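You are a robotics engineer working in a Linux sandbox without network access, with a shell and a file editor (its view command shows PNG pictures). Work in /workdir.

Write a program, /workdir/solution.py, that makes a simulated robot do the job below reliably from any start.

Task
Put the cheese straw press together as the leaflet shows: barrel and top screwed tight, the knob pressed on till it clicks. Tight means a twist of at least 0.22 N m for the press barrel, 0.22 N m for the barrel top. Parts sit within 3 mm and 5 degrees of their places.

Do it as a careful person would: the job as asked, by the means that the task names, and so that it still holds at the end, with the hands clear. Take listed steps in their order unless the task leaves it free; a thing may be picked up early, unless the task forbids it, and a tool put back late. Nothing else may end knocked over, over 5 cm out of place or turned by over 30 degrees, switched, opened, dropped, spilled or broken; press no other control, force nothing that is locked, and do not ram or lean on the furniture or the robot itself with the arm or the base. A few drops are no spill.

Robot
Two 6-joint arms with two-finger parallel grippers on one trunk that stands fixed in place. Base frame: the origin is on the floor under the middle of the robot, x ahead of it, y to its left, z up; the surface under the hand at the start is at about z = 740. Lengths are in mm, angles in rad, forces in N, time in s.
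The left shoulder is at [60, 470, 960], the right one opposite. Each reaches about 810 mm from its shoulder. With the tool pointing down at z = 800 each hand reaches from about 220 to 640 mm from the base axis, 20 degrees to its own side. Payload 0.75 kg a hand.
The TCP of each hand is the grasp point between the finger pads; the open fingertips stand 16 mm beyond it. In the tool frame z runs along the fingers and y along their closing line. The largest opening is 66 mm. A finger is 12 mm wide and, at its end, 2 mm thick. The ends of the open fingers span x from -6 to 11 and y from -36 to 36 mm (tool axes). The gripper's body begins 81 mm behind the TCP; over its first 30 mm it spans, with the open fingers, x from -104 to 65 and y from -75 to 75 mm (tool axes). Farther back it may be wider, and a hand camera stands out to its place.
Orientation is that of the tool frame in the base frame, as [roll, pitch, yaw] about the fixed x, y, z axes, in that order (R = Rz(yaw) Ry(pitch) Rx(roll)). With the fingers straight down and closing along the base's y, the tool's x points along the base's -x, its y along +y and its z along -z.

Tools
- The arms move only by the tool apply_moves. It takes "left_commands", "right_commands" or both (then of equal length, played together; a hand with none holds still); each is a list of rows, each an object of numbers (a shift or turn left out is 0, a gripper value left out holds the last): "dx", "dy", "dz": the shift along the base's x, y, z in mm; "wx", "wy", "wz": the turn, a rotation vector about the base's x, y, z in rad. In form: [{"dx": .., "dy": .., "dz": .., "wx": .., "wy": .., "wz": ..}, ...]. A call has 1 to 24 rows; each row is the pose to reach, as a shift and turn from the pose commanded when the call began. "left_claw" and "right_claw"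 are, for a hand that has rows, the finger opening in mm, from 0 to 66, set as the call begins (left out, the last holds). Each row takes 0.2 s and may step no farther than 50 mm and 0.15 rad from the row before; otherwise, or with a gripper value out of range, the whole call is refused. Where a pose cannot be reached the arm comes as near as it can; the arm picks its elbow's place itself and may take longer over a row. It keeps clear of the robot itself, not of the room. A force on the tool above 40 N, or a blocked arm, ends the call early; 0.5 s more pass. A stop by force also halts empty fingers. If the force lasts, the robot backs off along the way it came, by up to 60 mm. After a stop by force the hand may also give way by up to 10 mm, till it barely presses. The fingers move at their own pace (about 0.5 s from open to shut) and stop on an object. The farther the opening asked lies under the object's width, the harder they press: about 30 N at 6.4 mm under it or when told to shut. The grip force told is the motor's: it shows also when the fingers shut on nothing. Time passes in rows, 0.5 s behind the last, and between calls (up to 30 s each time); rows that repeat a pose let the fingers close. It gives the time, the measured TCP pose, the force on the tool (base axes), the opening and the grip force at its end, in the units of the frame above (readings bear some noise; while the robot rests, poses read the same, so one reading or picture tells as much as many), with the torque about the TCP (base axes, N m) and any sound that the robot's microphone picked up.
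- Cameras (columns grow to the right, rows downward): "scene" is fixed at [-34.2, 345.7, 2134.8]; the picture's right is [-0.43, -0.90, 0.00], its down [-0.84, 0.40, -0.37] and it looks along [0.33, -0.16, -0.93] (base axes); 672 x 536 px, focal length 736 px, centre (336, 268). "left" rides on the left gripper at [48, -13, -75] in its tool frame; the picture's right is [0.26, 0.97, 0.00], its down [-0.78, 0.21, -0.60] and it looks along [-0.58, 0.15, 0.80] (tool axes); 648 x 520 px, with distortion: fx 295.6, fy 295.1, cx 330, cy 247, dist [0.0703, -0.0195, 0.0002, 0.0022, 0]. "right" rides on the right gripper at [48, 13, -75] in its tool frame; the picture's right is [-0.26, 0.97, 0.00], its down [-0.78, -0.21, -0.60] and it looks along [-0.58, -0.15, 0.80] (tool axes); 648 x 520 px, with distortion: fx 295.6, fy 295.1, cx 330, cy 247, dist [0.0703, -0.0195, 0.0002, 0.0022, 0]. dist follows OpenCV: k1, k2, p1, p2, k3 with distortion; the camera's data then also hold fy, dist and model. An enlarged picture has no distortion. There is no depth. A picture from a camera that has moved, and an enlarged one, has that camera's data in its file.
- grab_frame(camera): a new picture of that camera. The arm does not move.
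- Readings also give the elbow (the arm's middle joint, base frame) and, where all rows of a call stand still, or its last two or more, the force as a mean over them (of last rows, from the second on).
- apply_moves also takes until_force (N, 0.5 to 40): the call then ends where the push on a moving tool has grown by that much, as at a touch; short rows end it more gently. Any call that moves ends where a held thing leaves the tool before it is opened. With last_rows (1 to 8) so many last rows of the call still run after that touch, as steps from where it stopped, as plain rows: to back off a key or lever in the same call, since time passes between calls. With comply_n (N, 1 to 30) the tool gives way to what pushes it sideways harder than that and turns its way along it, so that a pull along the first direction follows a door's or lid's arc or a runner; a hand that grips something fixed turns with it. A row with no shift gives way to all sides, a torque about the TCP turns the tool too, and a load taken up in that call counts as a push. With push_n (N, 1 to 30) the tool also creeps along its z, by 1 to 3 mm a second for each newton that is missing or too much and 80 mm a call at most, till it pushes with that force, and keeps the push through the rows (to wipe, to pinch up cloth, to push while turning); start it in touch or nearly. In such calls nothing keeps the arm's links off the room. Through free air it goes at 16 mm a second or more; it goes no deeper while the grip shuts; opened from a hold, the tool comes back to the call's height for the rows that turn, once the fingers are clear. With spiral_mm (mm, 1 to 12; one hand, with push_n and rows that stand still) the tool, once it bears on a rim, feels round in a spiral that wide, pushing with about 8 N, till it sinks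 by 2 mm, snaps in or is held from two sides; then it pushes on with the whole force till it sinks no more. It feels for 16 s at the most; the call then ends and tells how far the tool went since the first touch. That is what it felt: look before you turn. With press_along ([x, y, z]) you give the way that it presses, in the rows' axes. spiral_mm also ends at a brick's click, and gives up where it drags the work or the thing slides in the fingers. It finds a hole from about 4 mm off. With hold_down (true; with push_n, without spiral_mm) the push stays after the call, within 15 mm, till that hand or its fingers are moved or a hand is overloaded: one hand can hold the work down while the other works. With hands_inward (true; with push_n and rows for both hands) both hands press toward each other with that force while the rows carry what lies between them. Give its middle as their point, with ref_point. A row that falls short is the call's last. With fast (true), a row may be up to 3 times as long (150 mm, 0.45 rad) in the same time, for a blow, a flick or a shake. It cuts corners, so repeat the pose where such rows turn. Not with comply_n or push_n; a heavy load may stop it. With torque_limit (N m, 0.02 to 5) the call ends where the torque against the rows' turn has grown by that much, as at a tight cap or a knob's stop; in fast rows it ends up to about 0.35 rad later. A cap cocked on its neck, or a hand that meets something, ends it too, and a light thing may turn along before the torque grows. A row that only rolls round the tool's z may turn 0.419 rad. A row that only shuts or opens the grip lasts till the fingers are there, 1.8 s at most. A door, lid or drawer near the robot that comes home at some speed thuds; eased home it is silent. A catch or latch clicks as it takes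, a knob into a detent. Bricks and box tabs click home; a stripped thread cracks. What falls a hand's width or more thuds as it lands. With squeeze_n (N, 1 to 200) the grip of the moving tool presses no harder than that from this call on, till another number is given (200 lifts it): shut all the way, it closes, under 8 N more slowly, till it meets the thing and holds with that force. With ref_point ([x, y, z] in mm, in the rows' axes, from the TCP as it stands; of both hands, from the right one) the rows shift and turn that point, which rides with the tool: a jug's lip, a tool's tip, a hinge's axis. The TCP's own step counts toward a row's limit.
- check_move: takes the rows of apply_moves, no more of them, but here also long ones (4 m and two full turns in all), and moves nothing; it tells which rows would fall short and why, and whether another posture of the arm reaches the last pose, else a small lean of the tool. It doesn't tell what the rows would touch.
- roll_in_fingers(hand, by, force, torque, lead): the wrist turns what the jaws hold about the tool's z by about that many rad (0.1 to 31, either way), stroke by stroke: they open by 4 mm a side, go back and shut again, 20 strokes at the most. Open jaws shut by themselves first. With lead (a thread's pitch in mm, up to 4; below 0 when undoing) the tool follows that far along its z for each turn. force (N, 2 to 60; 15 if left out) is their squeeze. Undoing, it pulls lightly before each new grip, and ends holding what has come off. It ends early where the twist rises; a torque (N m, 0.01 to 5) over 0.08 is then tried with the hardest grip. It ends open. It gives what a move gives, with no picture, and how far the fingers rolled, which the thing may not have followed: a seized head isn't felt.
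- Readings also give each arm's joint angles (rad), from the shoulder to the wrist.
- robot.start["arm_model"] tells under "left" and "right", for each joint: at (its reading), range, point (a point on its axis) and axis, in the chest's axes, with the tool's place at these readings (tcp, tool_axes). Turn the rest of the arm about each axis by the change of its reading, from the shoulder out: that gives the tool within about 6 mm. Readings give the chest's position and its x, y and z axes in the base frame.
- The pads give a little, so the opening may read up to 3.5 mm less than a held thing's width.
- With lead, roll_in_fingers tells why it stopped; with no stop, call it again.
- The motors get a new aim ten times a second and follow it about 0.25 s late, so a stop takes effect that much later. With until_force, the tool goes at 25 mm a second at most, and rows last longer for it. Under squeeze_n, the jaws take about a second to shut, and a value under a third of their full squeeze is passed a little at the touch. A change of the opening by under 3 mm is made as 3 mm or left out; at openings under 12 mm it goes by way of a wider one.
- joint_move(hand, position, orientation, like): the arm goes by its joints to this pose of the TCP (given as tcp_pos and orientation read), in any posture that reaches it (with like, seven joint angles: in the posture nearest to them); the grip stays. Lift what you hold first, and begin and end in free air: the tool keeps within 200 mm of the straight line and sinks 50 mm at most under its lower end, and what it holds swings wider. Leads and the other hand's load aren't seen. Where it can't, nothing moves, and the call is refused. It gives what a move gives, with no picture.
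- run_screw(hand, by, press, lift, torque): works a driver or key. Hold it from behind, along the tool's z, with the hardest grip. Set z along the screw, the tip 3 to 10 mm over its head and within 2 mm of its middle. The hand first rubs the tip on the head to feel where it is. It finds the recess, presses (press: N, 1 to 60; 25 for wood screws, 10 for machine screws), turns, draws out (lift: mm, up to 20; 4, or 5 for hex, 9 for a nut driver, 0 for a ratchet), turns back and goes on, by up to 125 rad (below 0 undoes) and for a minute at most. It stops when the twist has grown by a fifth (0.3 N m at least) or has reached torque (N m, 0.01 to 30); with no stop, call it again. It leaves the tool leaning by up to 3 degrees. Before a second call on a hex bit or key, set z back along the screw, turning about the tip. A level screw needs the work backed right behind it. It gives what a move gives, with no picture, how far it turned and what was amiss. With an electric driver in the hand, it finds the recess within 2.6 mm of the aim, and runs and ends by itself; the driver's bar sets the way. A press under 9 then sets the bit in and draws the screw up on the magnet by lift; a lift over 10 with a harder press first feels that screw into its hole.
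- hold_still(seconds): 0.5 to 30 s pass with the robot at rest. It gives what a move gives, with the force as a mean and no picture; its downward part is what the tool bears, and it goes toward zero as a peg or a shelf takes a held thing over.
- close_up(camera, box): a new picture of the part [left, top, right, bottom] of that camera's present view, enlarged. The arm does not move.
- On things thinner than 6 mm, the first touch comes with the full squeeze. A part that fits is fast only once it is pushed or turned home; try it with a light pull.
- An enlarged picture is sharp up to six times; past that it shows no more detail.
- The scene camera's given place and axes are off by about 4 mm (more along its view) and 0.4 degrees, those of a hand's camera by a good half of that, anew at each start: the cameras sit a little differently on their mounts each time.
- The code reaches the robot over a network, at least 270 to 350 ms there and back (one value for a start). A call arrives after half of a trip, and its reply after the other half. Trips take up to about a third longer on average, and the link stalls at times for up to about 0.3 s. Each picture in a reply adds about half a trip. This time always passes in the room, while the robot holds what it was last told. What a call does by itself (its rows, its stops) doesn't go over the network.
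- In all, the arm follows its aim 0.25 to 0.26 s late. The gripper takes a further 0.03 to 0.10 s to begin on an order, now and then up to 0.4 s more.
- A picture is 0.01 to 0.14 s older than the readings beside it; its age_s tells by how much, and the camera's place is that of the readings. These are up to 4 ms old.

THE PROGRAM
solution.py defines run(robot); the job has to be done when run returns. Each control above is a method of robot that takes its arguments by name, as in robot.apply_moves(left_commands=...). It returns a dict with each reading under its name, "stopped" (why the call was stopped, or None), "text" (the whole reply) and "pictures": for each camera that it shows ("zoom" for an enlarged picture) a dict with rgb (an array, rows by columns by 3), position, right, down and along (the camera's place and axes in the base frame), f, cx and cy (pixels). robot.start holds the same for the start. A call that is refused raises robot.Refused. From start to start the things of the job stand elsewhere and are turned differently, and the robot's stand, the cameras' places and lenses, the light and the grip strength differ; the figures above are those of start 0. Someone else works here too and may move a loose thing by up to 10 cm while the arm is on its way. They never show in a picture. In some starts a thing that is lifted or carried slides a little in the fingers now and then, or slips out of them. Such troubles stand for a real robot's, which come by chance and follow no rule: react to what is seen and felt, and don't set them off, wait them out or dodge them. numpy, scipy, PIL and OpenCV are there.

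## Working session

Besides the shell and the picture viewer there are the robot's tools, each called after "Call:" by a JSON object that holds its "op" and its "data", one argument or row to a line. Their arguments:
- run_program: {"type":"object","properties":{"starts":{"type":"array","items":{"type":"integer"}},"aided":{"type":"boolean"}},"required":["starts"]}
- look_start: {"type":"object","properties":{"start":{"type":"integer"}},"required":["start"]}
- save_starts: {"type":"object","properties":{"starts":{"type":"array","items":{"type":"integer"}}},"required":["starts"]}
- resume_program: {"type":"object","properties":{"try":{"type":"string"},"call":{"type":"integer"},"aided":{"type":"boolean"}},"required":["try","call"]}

Start 0 reads:
time: 0.0
left_tcp_pos: [449.4, 319.2, 1006.7]
left_orientation: [3.137, -0.011, 3.14]
left_ft_force: [0.4, -0.6, 0.6]
left_torque: [-0.02, 0.03, 0.02]
left_opening: 66.0
left_finger_force: 0.1
left_joint angles: [0.37, 0.215, 0.0, 1.47, 0.0, 1.47, 0.368]
left_elbow: [174.0, 425.9, 1240.1]
right_tcp_pos: [345.9, -73.7, 962.8]
right_orientation: [-3.13, -0.007, -3.14]
right_ft_force: [-0.2, 1.5, -0.4]
right_torque: [0.02, -0.02, 0.0]
right_opening: 66.0
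right_finger_force: 0.0
right_joint angles: [0.946, 0.489, 0.0, 1.197, 0.0, 1.471, 0.944]
right_elbow: [173.0, -313.1, 1196.9]
chest position: [0.1, 0.1, 959.9]
chest axes: [[1.0, 0.0, 0.0], [0.0, 1.0, 0.0], [0.0, 0.0, 1.0]]
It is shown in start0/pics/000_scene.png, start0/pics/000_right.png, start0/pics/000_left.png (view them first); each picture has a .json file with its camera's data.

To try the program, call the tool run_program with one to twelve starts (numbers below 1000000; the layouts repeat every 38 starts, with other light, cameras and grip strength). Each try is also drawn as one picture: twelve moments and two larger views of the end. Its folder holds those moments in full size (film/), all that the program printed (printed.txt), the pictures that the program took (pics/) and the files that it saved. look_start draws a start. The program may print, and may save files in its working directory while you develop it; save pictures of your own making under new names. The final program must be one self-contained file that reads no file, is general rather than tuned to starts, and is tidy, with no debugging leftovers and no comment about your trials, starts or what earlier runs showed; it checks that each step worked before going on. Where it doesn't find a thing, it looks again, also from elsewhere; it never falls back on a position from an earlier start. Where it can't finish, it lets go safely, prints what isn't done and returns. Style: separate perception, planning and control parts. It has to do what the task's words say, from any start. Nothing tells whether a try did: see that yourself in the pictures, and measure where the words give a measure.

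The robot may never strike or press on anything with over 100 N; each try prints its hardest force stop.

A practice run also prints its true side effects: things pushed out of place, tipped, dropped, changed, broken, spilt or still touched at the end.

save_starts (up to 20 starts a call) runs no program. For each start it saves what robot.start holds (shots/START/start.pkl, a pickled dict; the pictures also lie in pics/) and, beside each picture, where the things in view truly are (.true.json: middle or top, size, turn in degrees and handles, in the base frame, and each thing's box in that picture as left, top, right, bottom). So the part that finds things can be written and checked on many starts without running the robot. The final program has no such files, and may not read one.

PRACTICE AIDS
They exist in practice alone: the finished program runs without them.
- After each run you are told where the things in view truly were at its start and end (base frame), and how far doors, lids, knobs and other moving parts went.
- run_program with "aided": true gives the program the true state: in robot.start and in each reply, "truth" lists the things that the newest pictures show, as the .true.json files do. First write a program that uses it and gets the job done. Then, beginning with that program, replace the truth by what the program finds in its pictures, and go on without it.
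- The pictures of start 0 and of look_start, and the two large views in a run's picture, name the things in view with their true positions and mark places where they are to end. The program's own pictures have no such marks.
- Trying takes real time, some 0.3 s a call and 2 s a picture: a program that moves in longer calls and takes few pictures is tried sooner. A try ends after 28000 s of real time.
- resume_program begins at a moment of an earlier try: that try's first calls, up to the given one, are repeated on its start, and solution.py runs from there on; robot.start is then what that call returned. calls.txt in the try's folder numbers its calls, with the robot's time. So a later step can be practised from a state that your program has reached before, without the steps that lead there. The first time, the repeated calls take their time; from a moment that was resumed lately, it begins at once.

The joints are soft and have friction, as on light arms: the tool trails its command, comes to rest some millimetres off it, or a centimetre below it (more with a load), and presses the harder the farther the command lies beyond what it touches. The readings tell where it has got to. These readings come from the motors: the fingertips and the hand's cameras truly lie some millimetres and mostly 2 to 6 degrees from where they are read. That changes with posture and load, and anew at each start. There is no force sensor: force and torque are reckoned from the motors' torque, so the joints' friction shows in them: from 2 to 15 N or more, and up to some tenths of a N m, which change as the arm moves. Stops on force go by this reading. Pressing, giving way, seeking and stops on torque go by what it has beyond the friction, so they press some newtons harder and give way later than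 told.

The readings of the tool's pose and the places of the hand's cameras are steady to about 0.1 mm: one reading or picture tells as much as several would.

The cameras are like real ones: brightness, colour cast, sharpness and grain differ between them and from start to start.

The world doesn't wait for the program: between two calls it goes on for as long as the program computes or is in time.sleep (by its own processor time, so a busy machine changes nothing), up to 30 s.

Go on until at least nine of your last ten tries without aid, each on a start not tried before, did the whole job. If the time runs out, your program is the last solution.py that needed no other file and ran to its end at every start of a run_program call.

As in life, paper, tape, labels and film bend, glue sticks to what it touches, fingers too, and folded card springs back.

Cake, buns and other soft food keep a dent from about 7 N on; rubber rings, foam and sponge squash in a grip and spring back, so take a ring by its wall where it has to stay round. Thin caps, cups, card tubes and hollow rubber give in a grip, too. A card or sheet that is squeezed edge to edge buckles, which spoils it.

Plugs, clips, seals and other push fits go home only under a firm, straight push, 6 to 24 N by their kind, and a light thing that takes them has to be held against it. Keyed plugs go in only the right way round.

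```bash
cd /workdir; ls -laR . | head -50; cat start0/pics/*.json; nproc; free -g; python3 -V; pip list 2>/dev/null
```

```text
.:
total 16
drwxr-xr-x  4 agent agent 4096 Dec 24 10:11 .
drwxr-xr-x 22 root  root  4096 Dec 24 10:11 ..
drwxr-xr-x  2 agent agent 4096 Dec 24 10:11 pics
drwxr-xr-x  3 agent agent 4096 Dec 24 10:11 start0

./pics:
total 8
drwxr-xr-x 2 agent agent 4096 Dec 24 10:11 .
drwxr-xr-x 4 agent agent 4096 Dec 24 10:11 ..

./start0:
total 12
drwxr-xr-x 3 agent agent 4096 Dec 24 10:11 .
drwxr-xr-x 4 agent agent 4096 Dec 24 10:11 ..
drwxr-xr-x 2 agent agent 4096 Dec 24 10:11 pics

./start0/pics:
total 1360
drwxr-xr-x 2 agent agent   4096 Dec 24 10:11 .
drwxr-xr-x 3 agent agent   4096 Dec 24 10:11 ..
-rw-r--r-- 1 agent agent    271 Jan  1  1970 000_left.json
-rw-r--r-- 1 agent agent 484677 Jan  1  1970 000_left.png
-rw-r--r-- 1 agent agent    272 Jan  1  1970 000_right.json
-rw-r--r-- 1 agent agent 415589 Jan  1  1970 000_right.png
-rw-r--r-- 1 agent agent    196 Jan  1  1970 000_scene.json
-rw-r--r-- 1 agent agent 465511 Jan  1  1970 000_scene.png
{"position": [403.3, 306.8, 1081.4], "right": [-0.2552, 0.9668, 0.0076], "down": [0.7832, 0.2022, 0.588], "along": [0.567, 0.156, -0.8089], "f": 295.6, "cx": 330.0, "cy": 247.0, "fy": 295.1, "dist": [0.0703, -0.0195, 0.0002, 0.0022, 0], "model": "radial", "age_s": 0.051}{"position": [297.7, -61.2, 1038.1], "right": [0.2533, 0.9673, -0.014], "down": [0.7816, -0.1961, 0.5921], "along": [0.57, -0.161, -0.8057], "f": 295.6, "cx": 330.0, "cy": 247.0, "fy": 295.1, "dist": [0.0703, -0.0195, 0.0002, 0.0022, 0], "model": "radial", "age_s": 0.024}{"position": [-34.2, 345.7, 2134.8], "right": [-0.432, -0.9019, 0.0], "down": [-0.8396, 0.4021, -0.3653], "along": [0.3294, -0.1578, -0.9309], "f": 736.3, "cx": 336.0, "cy": 268.0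, "age_s": 0.053}2
               total        used        free      shared  buff/cache   available
Mem:               3           0           3           0           0           3
Swap:              0           0           0
Python 3.13.15
```

View /workdir/start0/pics/000_scene.png

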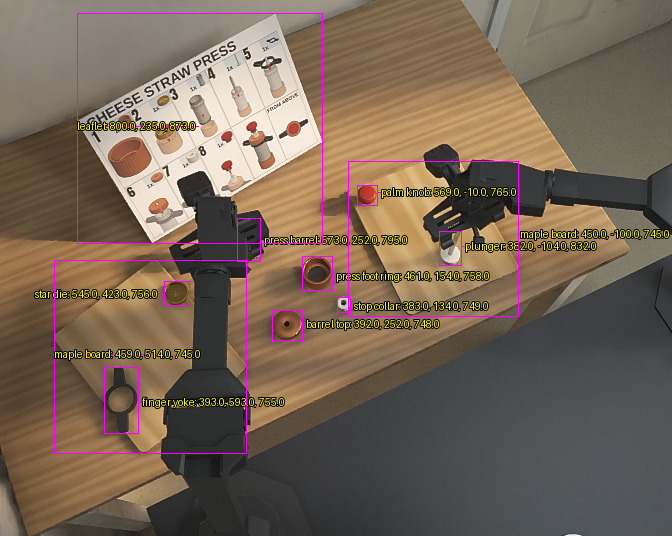

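View /workdir/start0/pics/000_right.png

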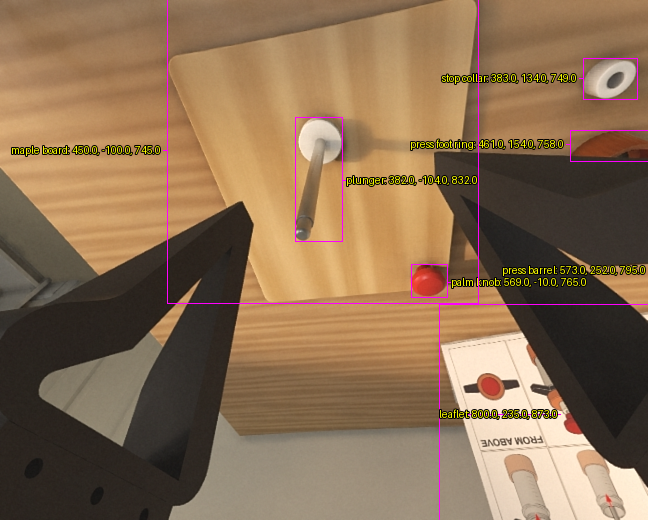

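View /workdir/start0/pics/000_left.png

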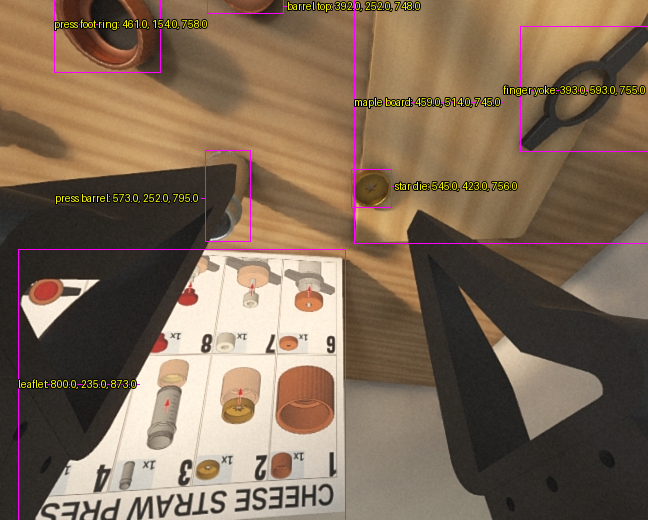

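Call:
{"op": "save_starts", "data": {
  "starts": [0,1,2,3,4,5,6,7,8,9,10,11,12,13,14,15,16,17,18,19]
}}

```text
shots/0: start.pkl, pics/000_scene.true.json, pics/000_right.true.json, pics/000_left.true.json
shots/1: start.pkl, pics/000_scene.true.json, pics/000_right.true.json, pics/000_left.true.json
shots/2: start.pkl, pics/000_scene.true.json, pics/000_right.true.json, pics/000_left.true.json
shots/3: start.pkl, pics/000_scene.true.json, pics/000_right.true.json, pics/000_left.true.json
shots/4: start.pkl, pics/000_scene.true.json, pics/000_right.true.json, pics/000_left.true.json
shots/5: start.pkl, pics/000_scene.true.json, pics/000_right.true.json, pics/000_left.true.json
shots/6: start.pkl, pics/000_scene.true.json, pics/000_right.true.json, pics/000_left.true.json
shots/7: start.pkl, pics/000_scene.true.json, pics/000_right.true.json, pics/000_left.true.json
shots/8: start.pkl, pics/000_scene.true.json, pics/000_right.true.json, pics/000_left.true.json
shots/9: start.pkl, pics/000_scene.true.json, pics/000_right.true.json, pics/000_left.true.json
shots/10: start.pkl, pics/000_scene.true.json, pics/000_right.true.json, pics/000_left.true.json
shots/11: start.pkl, pics/000_scene.true.json, pics/000_right.true.json, pics/000_left.true.json
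shots/12: start.pkl, pics/000_scene.true.json, pics/000_right.true.json, pics/000_left.true.json
shots/13: start.pkl, pics/000_scene.true.json, pics/000_right.true.json, pics/000_left.true.json
shots/14: start.pkl, pics/000_scene.true.json, pics/000_right.true.json, pics/000_left.true.json
shots/15: start.pkl, pics/000_scene.true.json, pics/000_right.true.json, pics/000_left.true.json
shots/16: start.pkl, pics/000_scene.true.json, pics/000_right.true.json, pics/000_left.true.json
shots/17: start.pkl, pics/000_scene.true.json, pics/000_right.true.json, pics/000_left.true.json
shots/18: start.pkl, pics/000_scene.true.json, pics/000_right.true.json, pics/000_left.true.json
shots/19: start.pkl, pics/000_scene.true.json, pics/000_right.true.json, pics/000_left.true.json
```

```bash
cd /workdir; cat > solution.py <<'EOF'
import numpy as np
from PIL import Image
def run(robot):
    s = robot.start
    print({k:v for k,v in s.items() if k not in ('pictures',)})
    print([m for m in dir(robot) if not m.startswith('_')])
    for i,box in enumerate([[70,10,330,250],[90,80,190,180],[160,50,260,150],[220,20,320,120],[110,150,210,250],[180,110,280,210],[230,80,330,180]]):
        r = robot.close_up(camera='scene', box=box)
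        print(r['text'])
        z = r['pictures']['zoom']
        print({k:v for k,v in z.items() if k!='rgb'}, z['rgb'].shape)
EOF
```

```text
(no output)
```

Call:
{"op": "run_program", "data": {
  "starts": [0],
  "aided": true
}}

```text
start 0: the program ran to its end; ended at 3 s after 7 calls; force stops 0; side effects: none; picture: runs/002_start0/film.png
truly, at the start (base frame, mm): press foot ring middle [461.0, 154.0, 758.0], turned -87.0 degrees; star die middle [545.0, 423.0, 756.0], turned -83.0 degrees; plunger middle [382.0, -104.0, 832.0], turned -62.0 degrees; finger yoke middle [393.0, 593.0, 755.0], turned 165.0 degrees; stop collar middle [383.0, 134.0, 749.0], turned -165.0 degrees; press barrel middle [573.0, 252.0, 795.0], turned -56.0 degrees; barrel top middle [392.0, 252.0, 748.0], turned 139.0 degrees; palm knob middle [569.0, -10.0, 765.0], turned -165.0 degrees; maple board middle [450.0, -100.0, 745.0], turned -92.0 degrees; maple board middle [459.0, 514.0, 745.0], turned -74.0 degrees; leaflet middle [800.0, 235.0, 873.0], turned -81.0 degrees
truly, at the end (base frame, mm): press foot ring middle [461.0, 154.0, 758.0], turned -87.0 degrees; star die middle [545.0, 423.0, 756.0], turned -83.0 degrees; plunger middle [382.0, -104.0, 832.0], turned -62.0 degrees; finger yoke middle [393.0, 593.0, 755.0], turned 165.0 degrees; stop collar middle [383.0, 134.0, 749.0], turned -165.0 degrees; press barrel middle [573.0, 252.0, 795.0], turned -56.0 degrees; barrel top middle [392.0, 252.0, 748.0], turned 139.0 degrees; palm knob middle [569.0, -10.0, 765.0], turned -165.0 degrees; maple board middle [450.0, -100.0, 745.0], turned -92.0 degrees; maple board middle [459.0, 514.0, 745.0], turned -74.0 degrees; leaflet middle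 [800.0, 235.0, 873.0], turned -81.0 degrees
 [347.4, -71.4, 202.5], [346.5, -72.6, 97.8]], 'axis': [[0.0, 0.0, 1.0], [-0.8112, 0.5848, 0.0], [0.0, 0.0, 0.0], [-0.8112, 0.5848, 0.0], [0.5809, 0.8059, -0.1147], [-0.8112, 0.5848, 0.0], [-0.0086, -0.0119, -0.9999]], 'slides': [False, False, False, False, False, False, False], 'tcp': [345.7, -73.7, 2.8], 'tool_axes': [[-1.0, -0.0018, 0.0078], [-0.0018, 0.9999, -0.0119], [-0.0078, -0.0119, -0.9999]]}}}
['Refused', 'start']
2.23 times; it has an f, cx and cy of its own
{'position': array([ -34.2,  345.7, 2134.8]), 'right': array([-0.432 , -0.9019,  0.    ]), 'down': array([-0.8396,  0.4021, -0.3653]), 'along': array([ 0.3294, -0.1578, -0.9309]), 'f': 1644.5, 'cx': 639.7, 'cy': 576.2, 'age_s': 0.031} (536, 672, 3)
5.36 times; it has an f, cx and cy of its own
{'position': array([ -34.2,  345.7, 2134.8]), 'right': array([-0.432 , -0.9019,  0.    ]), 'down': array([-0.8396,  0.4021, -0.3653]), 'along': array([ 0.3294, -0.1578, -0.9309]), 'f': 3946.7, 'cx': 1386.6, 'cy': 1007.7, 'age_s': 0.036} (536, 672, 3)
5.36 times; it has an f, cx and cy of its own
{'position': array([ -34.2,  345.7, 2134.8]), 'right': array([-0.432 , -0.9019,  0.    ]), 'down': array([-0.8396,  0.4021, -0.3653]), 'along': array([ 0.3294, -0.1578, -0.9309]), 'f': 3946.7, 'cx': 1011.4, 'cy': 1168.5, 'age_s': 0.055} (536, 672, 3)
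5.36 times; it has an f, cx and cy of its own
{'position': array([ -34.2,  345.7, 2134.8]), 'right': array([-0.432 , -0.9019,  0.    ]), 'down': array([-0.8396,  0.4021, -0.3653]), 'along': array([ 0.3294, -0.1578, -0.9309]), 'f': 3946.7, 'cx': 689.8, 'cy': 1329.3, 'age_s': 0.037} (536, 672, 3)
5.36 times; it has an f, cx and cy of its own
{'position': array([ -34.2,  345.7, 2134.8]), 'right': array([-0.432 , -0.9019,  0.    ]), 'down': array([-0.8396,  0.4021, -0.3653]), 'along': array([ 0.3294, -0.1578, -0.9309]), 'f': 3946.7, 'cx': 1279.4, 'cy': 632.5, 'age_s': 0.056} (536, 672, 3)
5.36 times; it has an f, cx and cy of its own
{'position': array([ -34.2,  345.7, 2134.8]), 'right': array([-0.432 , -0.9019,  0.    ]), 'down': array([-0.8396,  0.4021, -0.3653]), 'along': array([ 0.3294, -0.1578, -0.9309]), 'f': 3946.7, 'cx': 904.2, 'cy': 846.9, 'age_s': 0.052} (536, 672, 3)
5.36 times; it has an f, cx and cy of its own
{'position': array([ -34.2,  345.7, 2134.8]), 'right': array([-0.432 , -0.9019,  0.    ]), 'down': array([-0.8396,  0.4021, -0.3653]), 'along': array([ 0.3294, -0.1578, -0.9309]), 'f': 3946.7, 'cx': 636.2, 'cy': 1007.7, 'age_s': 0.047} (536, 672, 3)
```

```bash
cd /workdir; ls -R runs | head -60; cat runs/002_start0/printed.txt | head -20; cat runs/002_start0/calls.txt; cat shots/0/pics/000_scene.true.json; ls shots/0 shots/0/pics
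```

```text
runs:
002_start0

runs/002_start0:
calls.txt
film
film.png
pics
printed.txt
solution.py

runs/002_start0/film:
00_0s.png
01_0s.png
02_0s.png
03_0s.png
04_0s.png
05_0s.png
06_3s.png
07_3s.png
08_3s.png
09_3s.png
10_3s.png
11_3s.png

runs/002_start0/pics:
000_left.json
000_left.png
000_right.json
000_right.png
000_scene.json
000_scene.png
001_zoom.json
001_zoom.png
002_zoom.json
002_zoom.png
003_zoom.json
003_zoom.png
004_zoom.json
004_zoom.png
005_zoom.json
005_zoom.png
006_zoom.json
006_zoom.png
007_zoom.json
007_zoom.png
{'stopped': None, 'text': 'time: 0.0\nleft_tcp_pos: [449.4, 319.2, 1006.7]\nleft_orientation: [3.137, -0.011, 3.14]\nleft_ft_force: [0.4, -0.6, 0.6]\nleft_torque: [-0.02, 0.03, 0.02]\nleft_opening: 66.0\nleft_finger_force: 0.1\nleft_joint angles: [0.37, 0.215, 0.0, 1.47, 0.0, 1.47, 0.368]\nleft_elbow: [174.0, 425.9, 1240.1]\nright_tcp_pos: [345.9, -73.7, 962.8]\nright_orientation: [-3.13, -0.007, -3.14]\nright_ft_force: [-0.2, 1.5, -0.4]\nright_torque: [0.02, -0.02, 0.0]\nright_opening: 66.0\nright_finger_force: 0.0\nright_joint angles: [0.946, 0.489, 0.0, 1.197, 0.0, 1.471, 0.944]\nright_elbow: [173.0, -313.1, 1196.9]\nchest position: [0.1, 0.1, 959.9]\nchest axes: [[1.0, 0.0, 0.0], [0.0, 1.0, 0.0], [0.0, 0.0, 1.0]]', 'time': 0.0, 'left_tcp_pos': [449.4, 319.2, 1006.7], 'left_orientation': [3.137, -0.011, 3.14], 'left_ft_force': [0.4, -0.6, 0.6], 'left_torque': [-0.02, 0.03, 0.02], 'left_opening': 66.0, 'left_finger_force': 0.1, 'left_joint angles': [0.37, 0.215, 0.0, 1.47, 0.0, 1.47, 0.368], 'left_elbow': [174.0, 425.9, 1240.1], 'right_tcp_pos': [345.9, -73.7, 962.8], 'right_orientation': [-3.13, -0.007, -3.14], 'right_ft_force': [-0.2, 1.5, -0.4], 'right_torque': [0.02, -0.02, 0.0], 'right_opening': 66.0, 'right_finger_force': 0.0, 'right_joint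 angles': [0.946, 0.489, 0.0, 1.197, 0.0, 1.471, 0.944], 'right_elbow': [173.0, -313.1, 1196.9], 'chest position': [0.1, 0.1, 959.9], 'chest axes': [[1.0, 0.0, 0.0], [0.0, 1.0, 0.0], [0.0, 0.0, 1.0]], 'truth': [{'name': 'press foot ring', 'centre': [461.0, 154.0, 758.0], 'size': [59.0, 59.0, 36.0], 'yaw': -87.0, 'tilt': 0, 'foot_top_z': [740.0, 776.0]}, {'name': 'star die', 'centre': [545.0, 423.0, 756.0], 'size': [48.0, 48.0, 12.0], 'yaw': -83.0, 'tilt': 0, 'foot_top_z': [750.0, 762.0]}, {'name': 'plunger', 'centre': [382.0, -104.0, 832.0], 'size': [40.0, 40.0, 164.0], 'yaw': -62.0, 'tilt': 0, 'foot_top_z': [750.0, 914.0]}, {'name': 'finger yoke', 'centre': [393.0, 593.0, 755.0], 'size': [124.0, 60.0, 10.0], 'yaw': 165.0, 'tilt': 0, 'foot_top_z': [750.0, 760.0]}, {'name': 'stop collar', 'centre': [383.0, 134.0, 749.0], 'size': [26.0, 25.0, 18.0], 'yaw': -165.0, 'tilt': 0, 'foot_top_z': [740.0, 758.0]}, {'name': 'press barrel', 'centre': [573.0, 252.0, 795.0], 'size': [55.0, 55.0, 110.0], 'yaw': -56.0, 'tilt': 0, 'foot_top_z': [740.0, 850.0]}, {'name': 'barrel top', 'centre': [392.0, 252.0, 748.0], 'size': [58.0, 58.0, 17.0], 'yaw': 139.0, 'tilt': 0, 'foot_top_z': [740.0, 757.0]}, {'name': 'palm knob', 'centre': [569.0, -10.0, 765.0], 'size': [40.0, 40.0, 30.0], 'yaw': -165.0, 'tilt': 0, 'foot_top_z': [750.0, 780.0]}, {'name': 'maple board', 'centre': [450.0, -100.0, 745.0], 'size': [250.0, 300.0, 10.0], 'yaw': -92.0, 'tilt': 0, 'foot_top_z': [740.0, 750.0]}, {'name': 'maple board', 'centre': [459.0, 514.0, 745.0], 'size': [250.0, 300.0, 10.0], 'yaw': -74.0, 'tilt': 0, 'foot_top_z': [740.0, 750.0]}, {'name': 'leaflet', 'centre': [800.0, 235.0, 873.0], 'size': [420.0, 193.0, 265.0], 'yaw': -81.0, 'tilt': 0, 'foot_top_z': [740.0, 1005.0]}], 'arm_model': {'left': {'at': [0.36966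, 0.21433, 0.0, 1.47009, -0.00035, 1.46974, 0.36739], 'range': [[-3.05433, 3.05433], [-1.81514, 1.22173], [0.0, 0.0], [0.03491, 3.10669], [-3.05433, 3.05433], [-1.8326, 2.19911], [-3.05433, 3.05433]], 'point': [[60.0, 470.0, -48.0], [60.0, 470.0, 0.0], [60.0, 470.0, 0.0], [173.7, 425.9, 280.5], [359.0, 354.1, 257.8], [451.7, 318.2, 246.5], [450.4, 318.7, 141.7]], 'axis': [[0.0, 0.0, -1.0], [0.3613, 0.9324, 0.0], [0.0, 0.0, 0.0], [0.3613, 0.9324, 0.0], [-0.9264, 0.359, 0.1134], [0.3614, 0.9324, 0.0003], [0.0117, -0.0049, 0.9999]], 'slides': [False, False, False, False, False, False, False], 'tcp': [449.4, 319.2, 46.7], 'tool_axes': [[-0.9999, 0.0015, 0.0109], [0.0016, 1.0, 0.0049], [-0.0109, 0.0049, -0.9999]]}, 'right': {'at': [0.94614, 0.48869, 0.0, 1.19712, 0.0, 1.47061, 0.9437], 'range': [[-3.05433, 3.05433], [-1.81514, 1.22173], [0.0, 0.0], [0.03491, 3.10669], [-3.05433, 3.05433], [-1.8326, 2.19911], [-3.05433, 3.05433]], 'point': [[60.0, -470.0, -48.0], [60.0, -470.0, 0.0], [60.0, -470.0, 0.0], [173.1, -313.1, 236.9], [289.3, -151.9, 214.0], [347.4, -71.4, 202.5], [346.5, -72.6, 97.8]], 'axis': [[0.0, 0.0, 1.0], [-0.8112, 0.5848, 0.0], [0.0, 0.0, 0.0], [-0.8112, 0.5848, 0.0], [0.5809, 0.8059, -0.1147], [-0.8112, 0.5848, 0.0], [-0.0086, -0.0119, -0.9999]], 'slides': [False, False, False, False, False, False, False], 'tcp': [345.7, -73.7, 2.8], 'tool_axes': [[-1.0, -0.0018, 0.0078], [-0.0018, 0.9999, -0.0119], [-0.0078, -0.0119, -0.9999]]}}}
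['Refused', 'start']
2.23 times; it has an f, cx and cy of its own
{'position': array([ -34.2,  345.7, 2134.8]), 'right': array([-0.432 , -0.9019,  0.    ]), 'down': array([-0.8396,  0.4021, -0.3653]), 'along': array([ 0.3294, -0.1578, -0.9309]), 'f': 1644.5, 'cx': 639.7, 'cy': 576.2, 'age_s': 0.031} (536, 672, 3)
5.36 times; it has an f, cx and cy of its own
{'position': array([ -34.2,  345.7, 2134.8]), 'right': array([-0.432 , -0.9019,  0.    ]), 'down': array([-0.8396,  0.4021, -0.3653]), 'along': array([ 0.3294, -0.1578, -0.9309]), 'f': 3946.7, 'cx': 1386.6, 'cy': 1007.7, 'age_s': 0.036} (536, 672, 3)
5.36 times; it has an f, cx and cy of its own
{'position': array([ -34.2,  345.7, 2134.8]), 'right': array([-0.432 , -0.9019,  0.    ]), 'down': array([-0.8396,  0.4021, -0.3653]), 'along': array([ 0.3294, -0.1578, -0.9309]), 'f': 3946.7, 'cx': 1011.4, 'cy': 1168.5, 'age_s': 0.055} (536, 672, 3)
5.36 times; it has an f, cx and cy of its own
{'position': array([ -34.2,  345.7, 2134.8]), 'right': array([-0.432 , -0.9019,  0.    ]), 'down': array([-0.8396,  0.4021, -0.3653]), 'along': array([ 0.3294, -0.1578, -0.9309]), 'f': 3946.7, 'cx': 689.8, 'cy': 1329.3, 'age_s': 0.037} (536, 672, 3)
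5.36 times; it has an f, cx and cy of its own
{'position': array([ -34.2,  345.7, 2134.8]), 'right': array([-0.432 , -0.9019,  0.    ]), 'down': array([-0.8396,  0.4021, -0.3653]), 'along': array([ 0.3294, -0.1578, -0.9309]), 'f': 3946.7, 'cx': 1279.4, 'cy': 632.5, 'age_s': 0.056} (536, 672, 3)
5.36 times; it has an f, cx and cy of its own
{'position': array([ -34.2,  345.7, 2134.8]), 'right': array([-0.432 , -0.9019,  0.    ]), 'down': array([-0.8396,  0.4021, -0.3653]), 'along': array([ 0.3294, -0.1578, -0.9309]), 'f': 3946.7, 'cx': 904.2, 'cy': 846.9, 'age_s': 0.052} (536, 672, 3)
5.36 times; it has an f, cx and cy of its own
{'position': array([ -34.2,  345.7, 2134.8]), 'right': array([-0.432 , -0.9019,  0.    ]), 'down': array([-0.8396,  0.4021, -0.3653]), 'along': array([ 0.3294, -0.1578, -0.9309]), 'f': 3946.7, 'cx': 636.2, 'cy': 1007.7, 'age_s': 0.047} (536, 672, 3)
1 0.2 s close_up
2 0.7 s close_up
3 1.1 s close_up
4 1.6 s close_up
5 2.1 s close_up
6 2.5 s close_up
7 3.0 s close_up
{"time_s": 0.0, "things": [{"name": "press foot ring", "centre": [461.0, 154.0, 758.0], "size": [59.0, 59.0, 36.0], "yaw": -87.0, "tilt": 0, "foot_top_z": [740.0, 776.0], "box": [302, 256, 332, 290]}, {"name": "star die", "centre": [545.0, 423.0, 756.0], "size": [48.0, 48.0, 12.0], "yaw": -83.0, "tilt": 0, "foot_top_z": [750.0, 762.0], "box": [164, 281, 189, 305]}, {"name": "plunger", "centre": [382.0, -104.0, 832.0], "size": [40.0, 40.0, 164.0], "yaw": -62.0, "tilt": 0, "foot_top_z": [750.0, 914.0], "box": [439, 231, 461, 265]}, {"name": "finger yoke", "centre": [393.0, 593.0, 755.0], "size": [124.0, 60.0, 10.0], "yaw": 165.0, "tilt": 0, "foot_top_z": [750.0, 760.0], "box": [104, 367, 138, 433]}, {"name": "stop collar", "centre": [383.0, 134.0, 749.0], "size": [26.0, 25.0, 18.0], "yaw":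 -165.0, "tilt": 0, "foot_top_z": [740.0, 758.0], "box": [337, 297, 350, 312]}, {"name": "press barrel", "centre": [573.0, 252.0, 795.0], "size": [55.0, 55.0, 110.0], "yaw": -56.0, "tilt": 0, "foot_top_z": [740.0, 850.0], "box": [237, 218, 260, 261]}, {"name": "barrel top", "centre": [392.0, 252.0, 748.0], "size": [58.0, 58.0, 17.0], "yaw": 139.0, "tilt": 0, "foot_top_z": [740.0, 757.0], "box": [272, 310, 302, 341]}, {"name": "palm knob", "centre": [569.0, -10.0, 765.0], "size": [40.0, 40.0, 30.0], "yaw": -165.0, "tilt": 0, "foot_top_z": [750.0, 780.0], "box": [357, 185, 377, 205]}, {"name": "maple board", "centre": [450.0, -100.0, 745.0], "size": [250.0, 300.0, 10.0], "yaw": -92.0, "tilt": 0, "foot_top_z": [740.0, 750.0], "box": [348, 161, 518, 316]}, {"name": "maple board", "centre": [459.0, 514.0, 745.0], "size": [250.0, 300.0, 10.0], "yaw": -74.0, "tilt": 0, "foot_top_z": [740.0, 750.0], "box": [54, 260, 246, 453]}, {"name": "leaflet", "centre": [800.0, 235.0, 873.0], "size": [420.0, 193.0, 265.0], "yaw": -81.0, "tilt": 0, "foot_top_z": [740.0, 1005.0], "box": [77, 13, 322, 243]}]}shots/0:
pics
start.pkl

shots/0/pics:
000_left.json
000_left.png
000_left.true.json
000_right.json
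000_right.png
000_right.true.json
000_scene.json
000_scene.png
000_scene.true.json
```

View /workdir/runs/002_start0/pics/001_zoom.png

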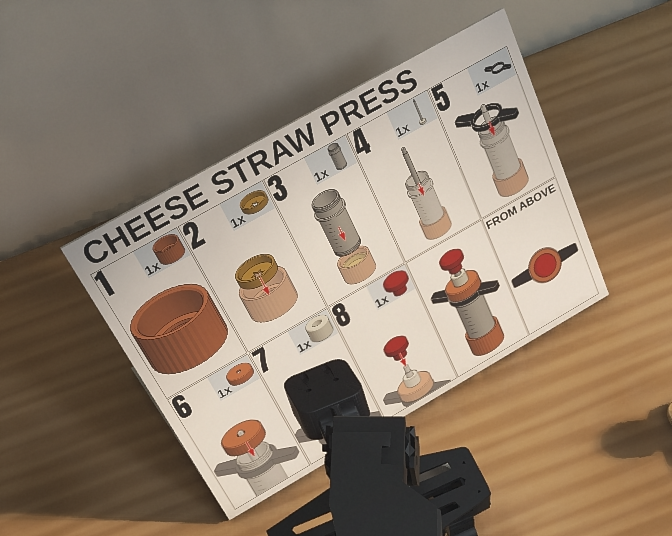

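```bash
cd /workdir; python3 -c "
from PIL import Image
ims=[Image.open(f'runs/002_start0/pics/00{i}_zoom.png') for i in range(2,8)]
W=Image.new('RGB',(672*3,536*2))
for i,im in enumerate(ims): W.paste(im,((i%3)*672,(i//3)*536))
W.save('pics/leaf.png')
"
```

```text
(no output)
```

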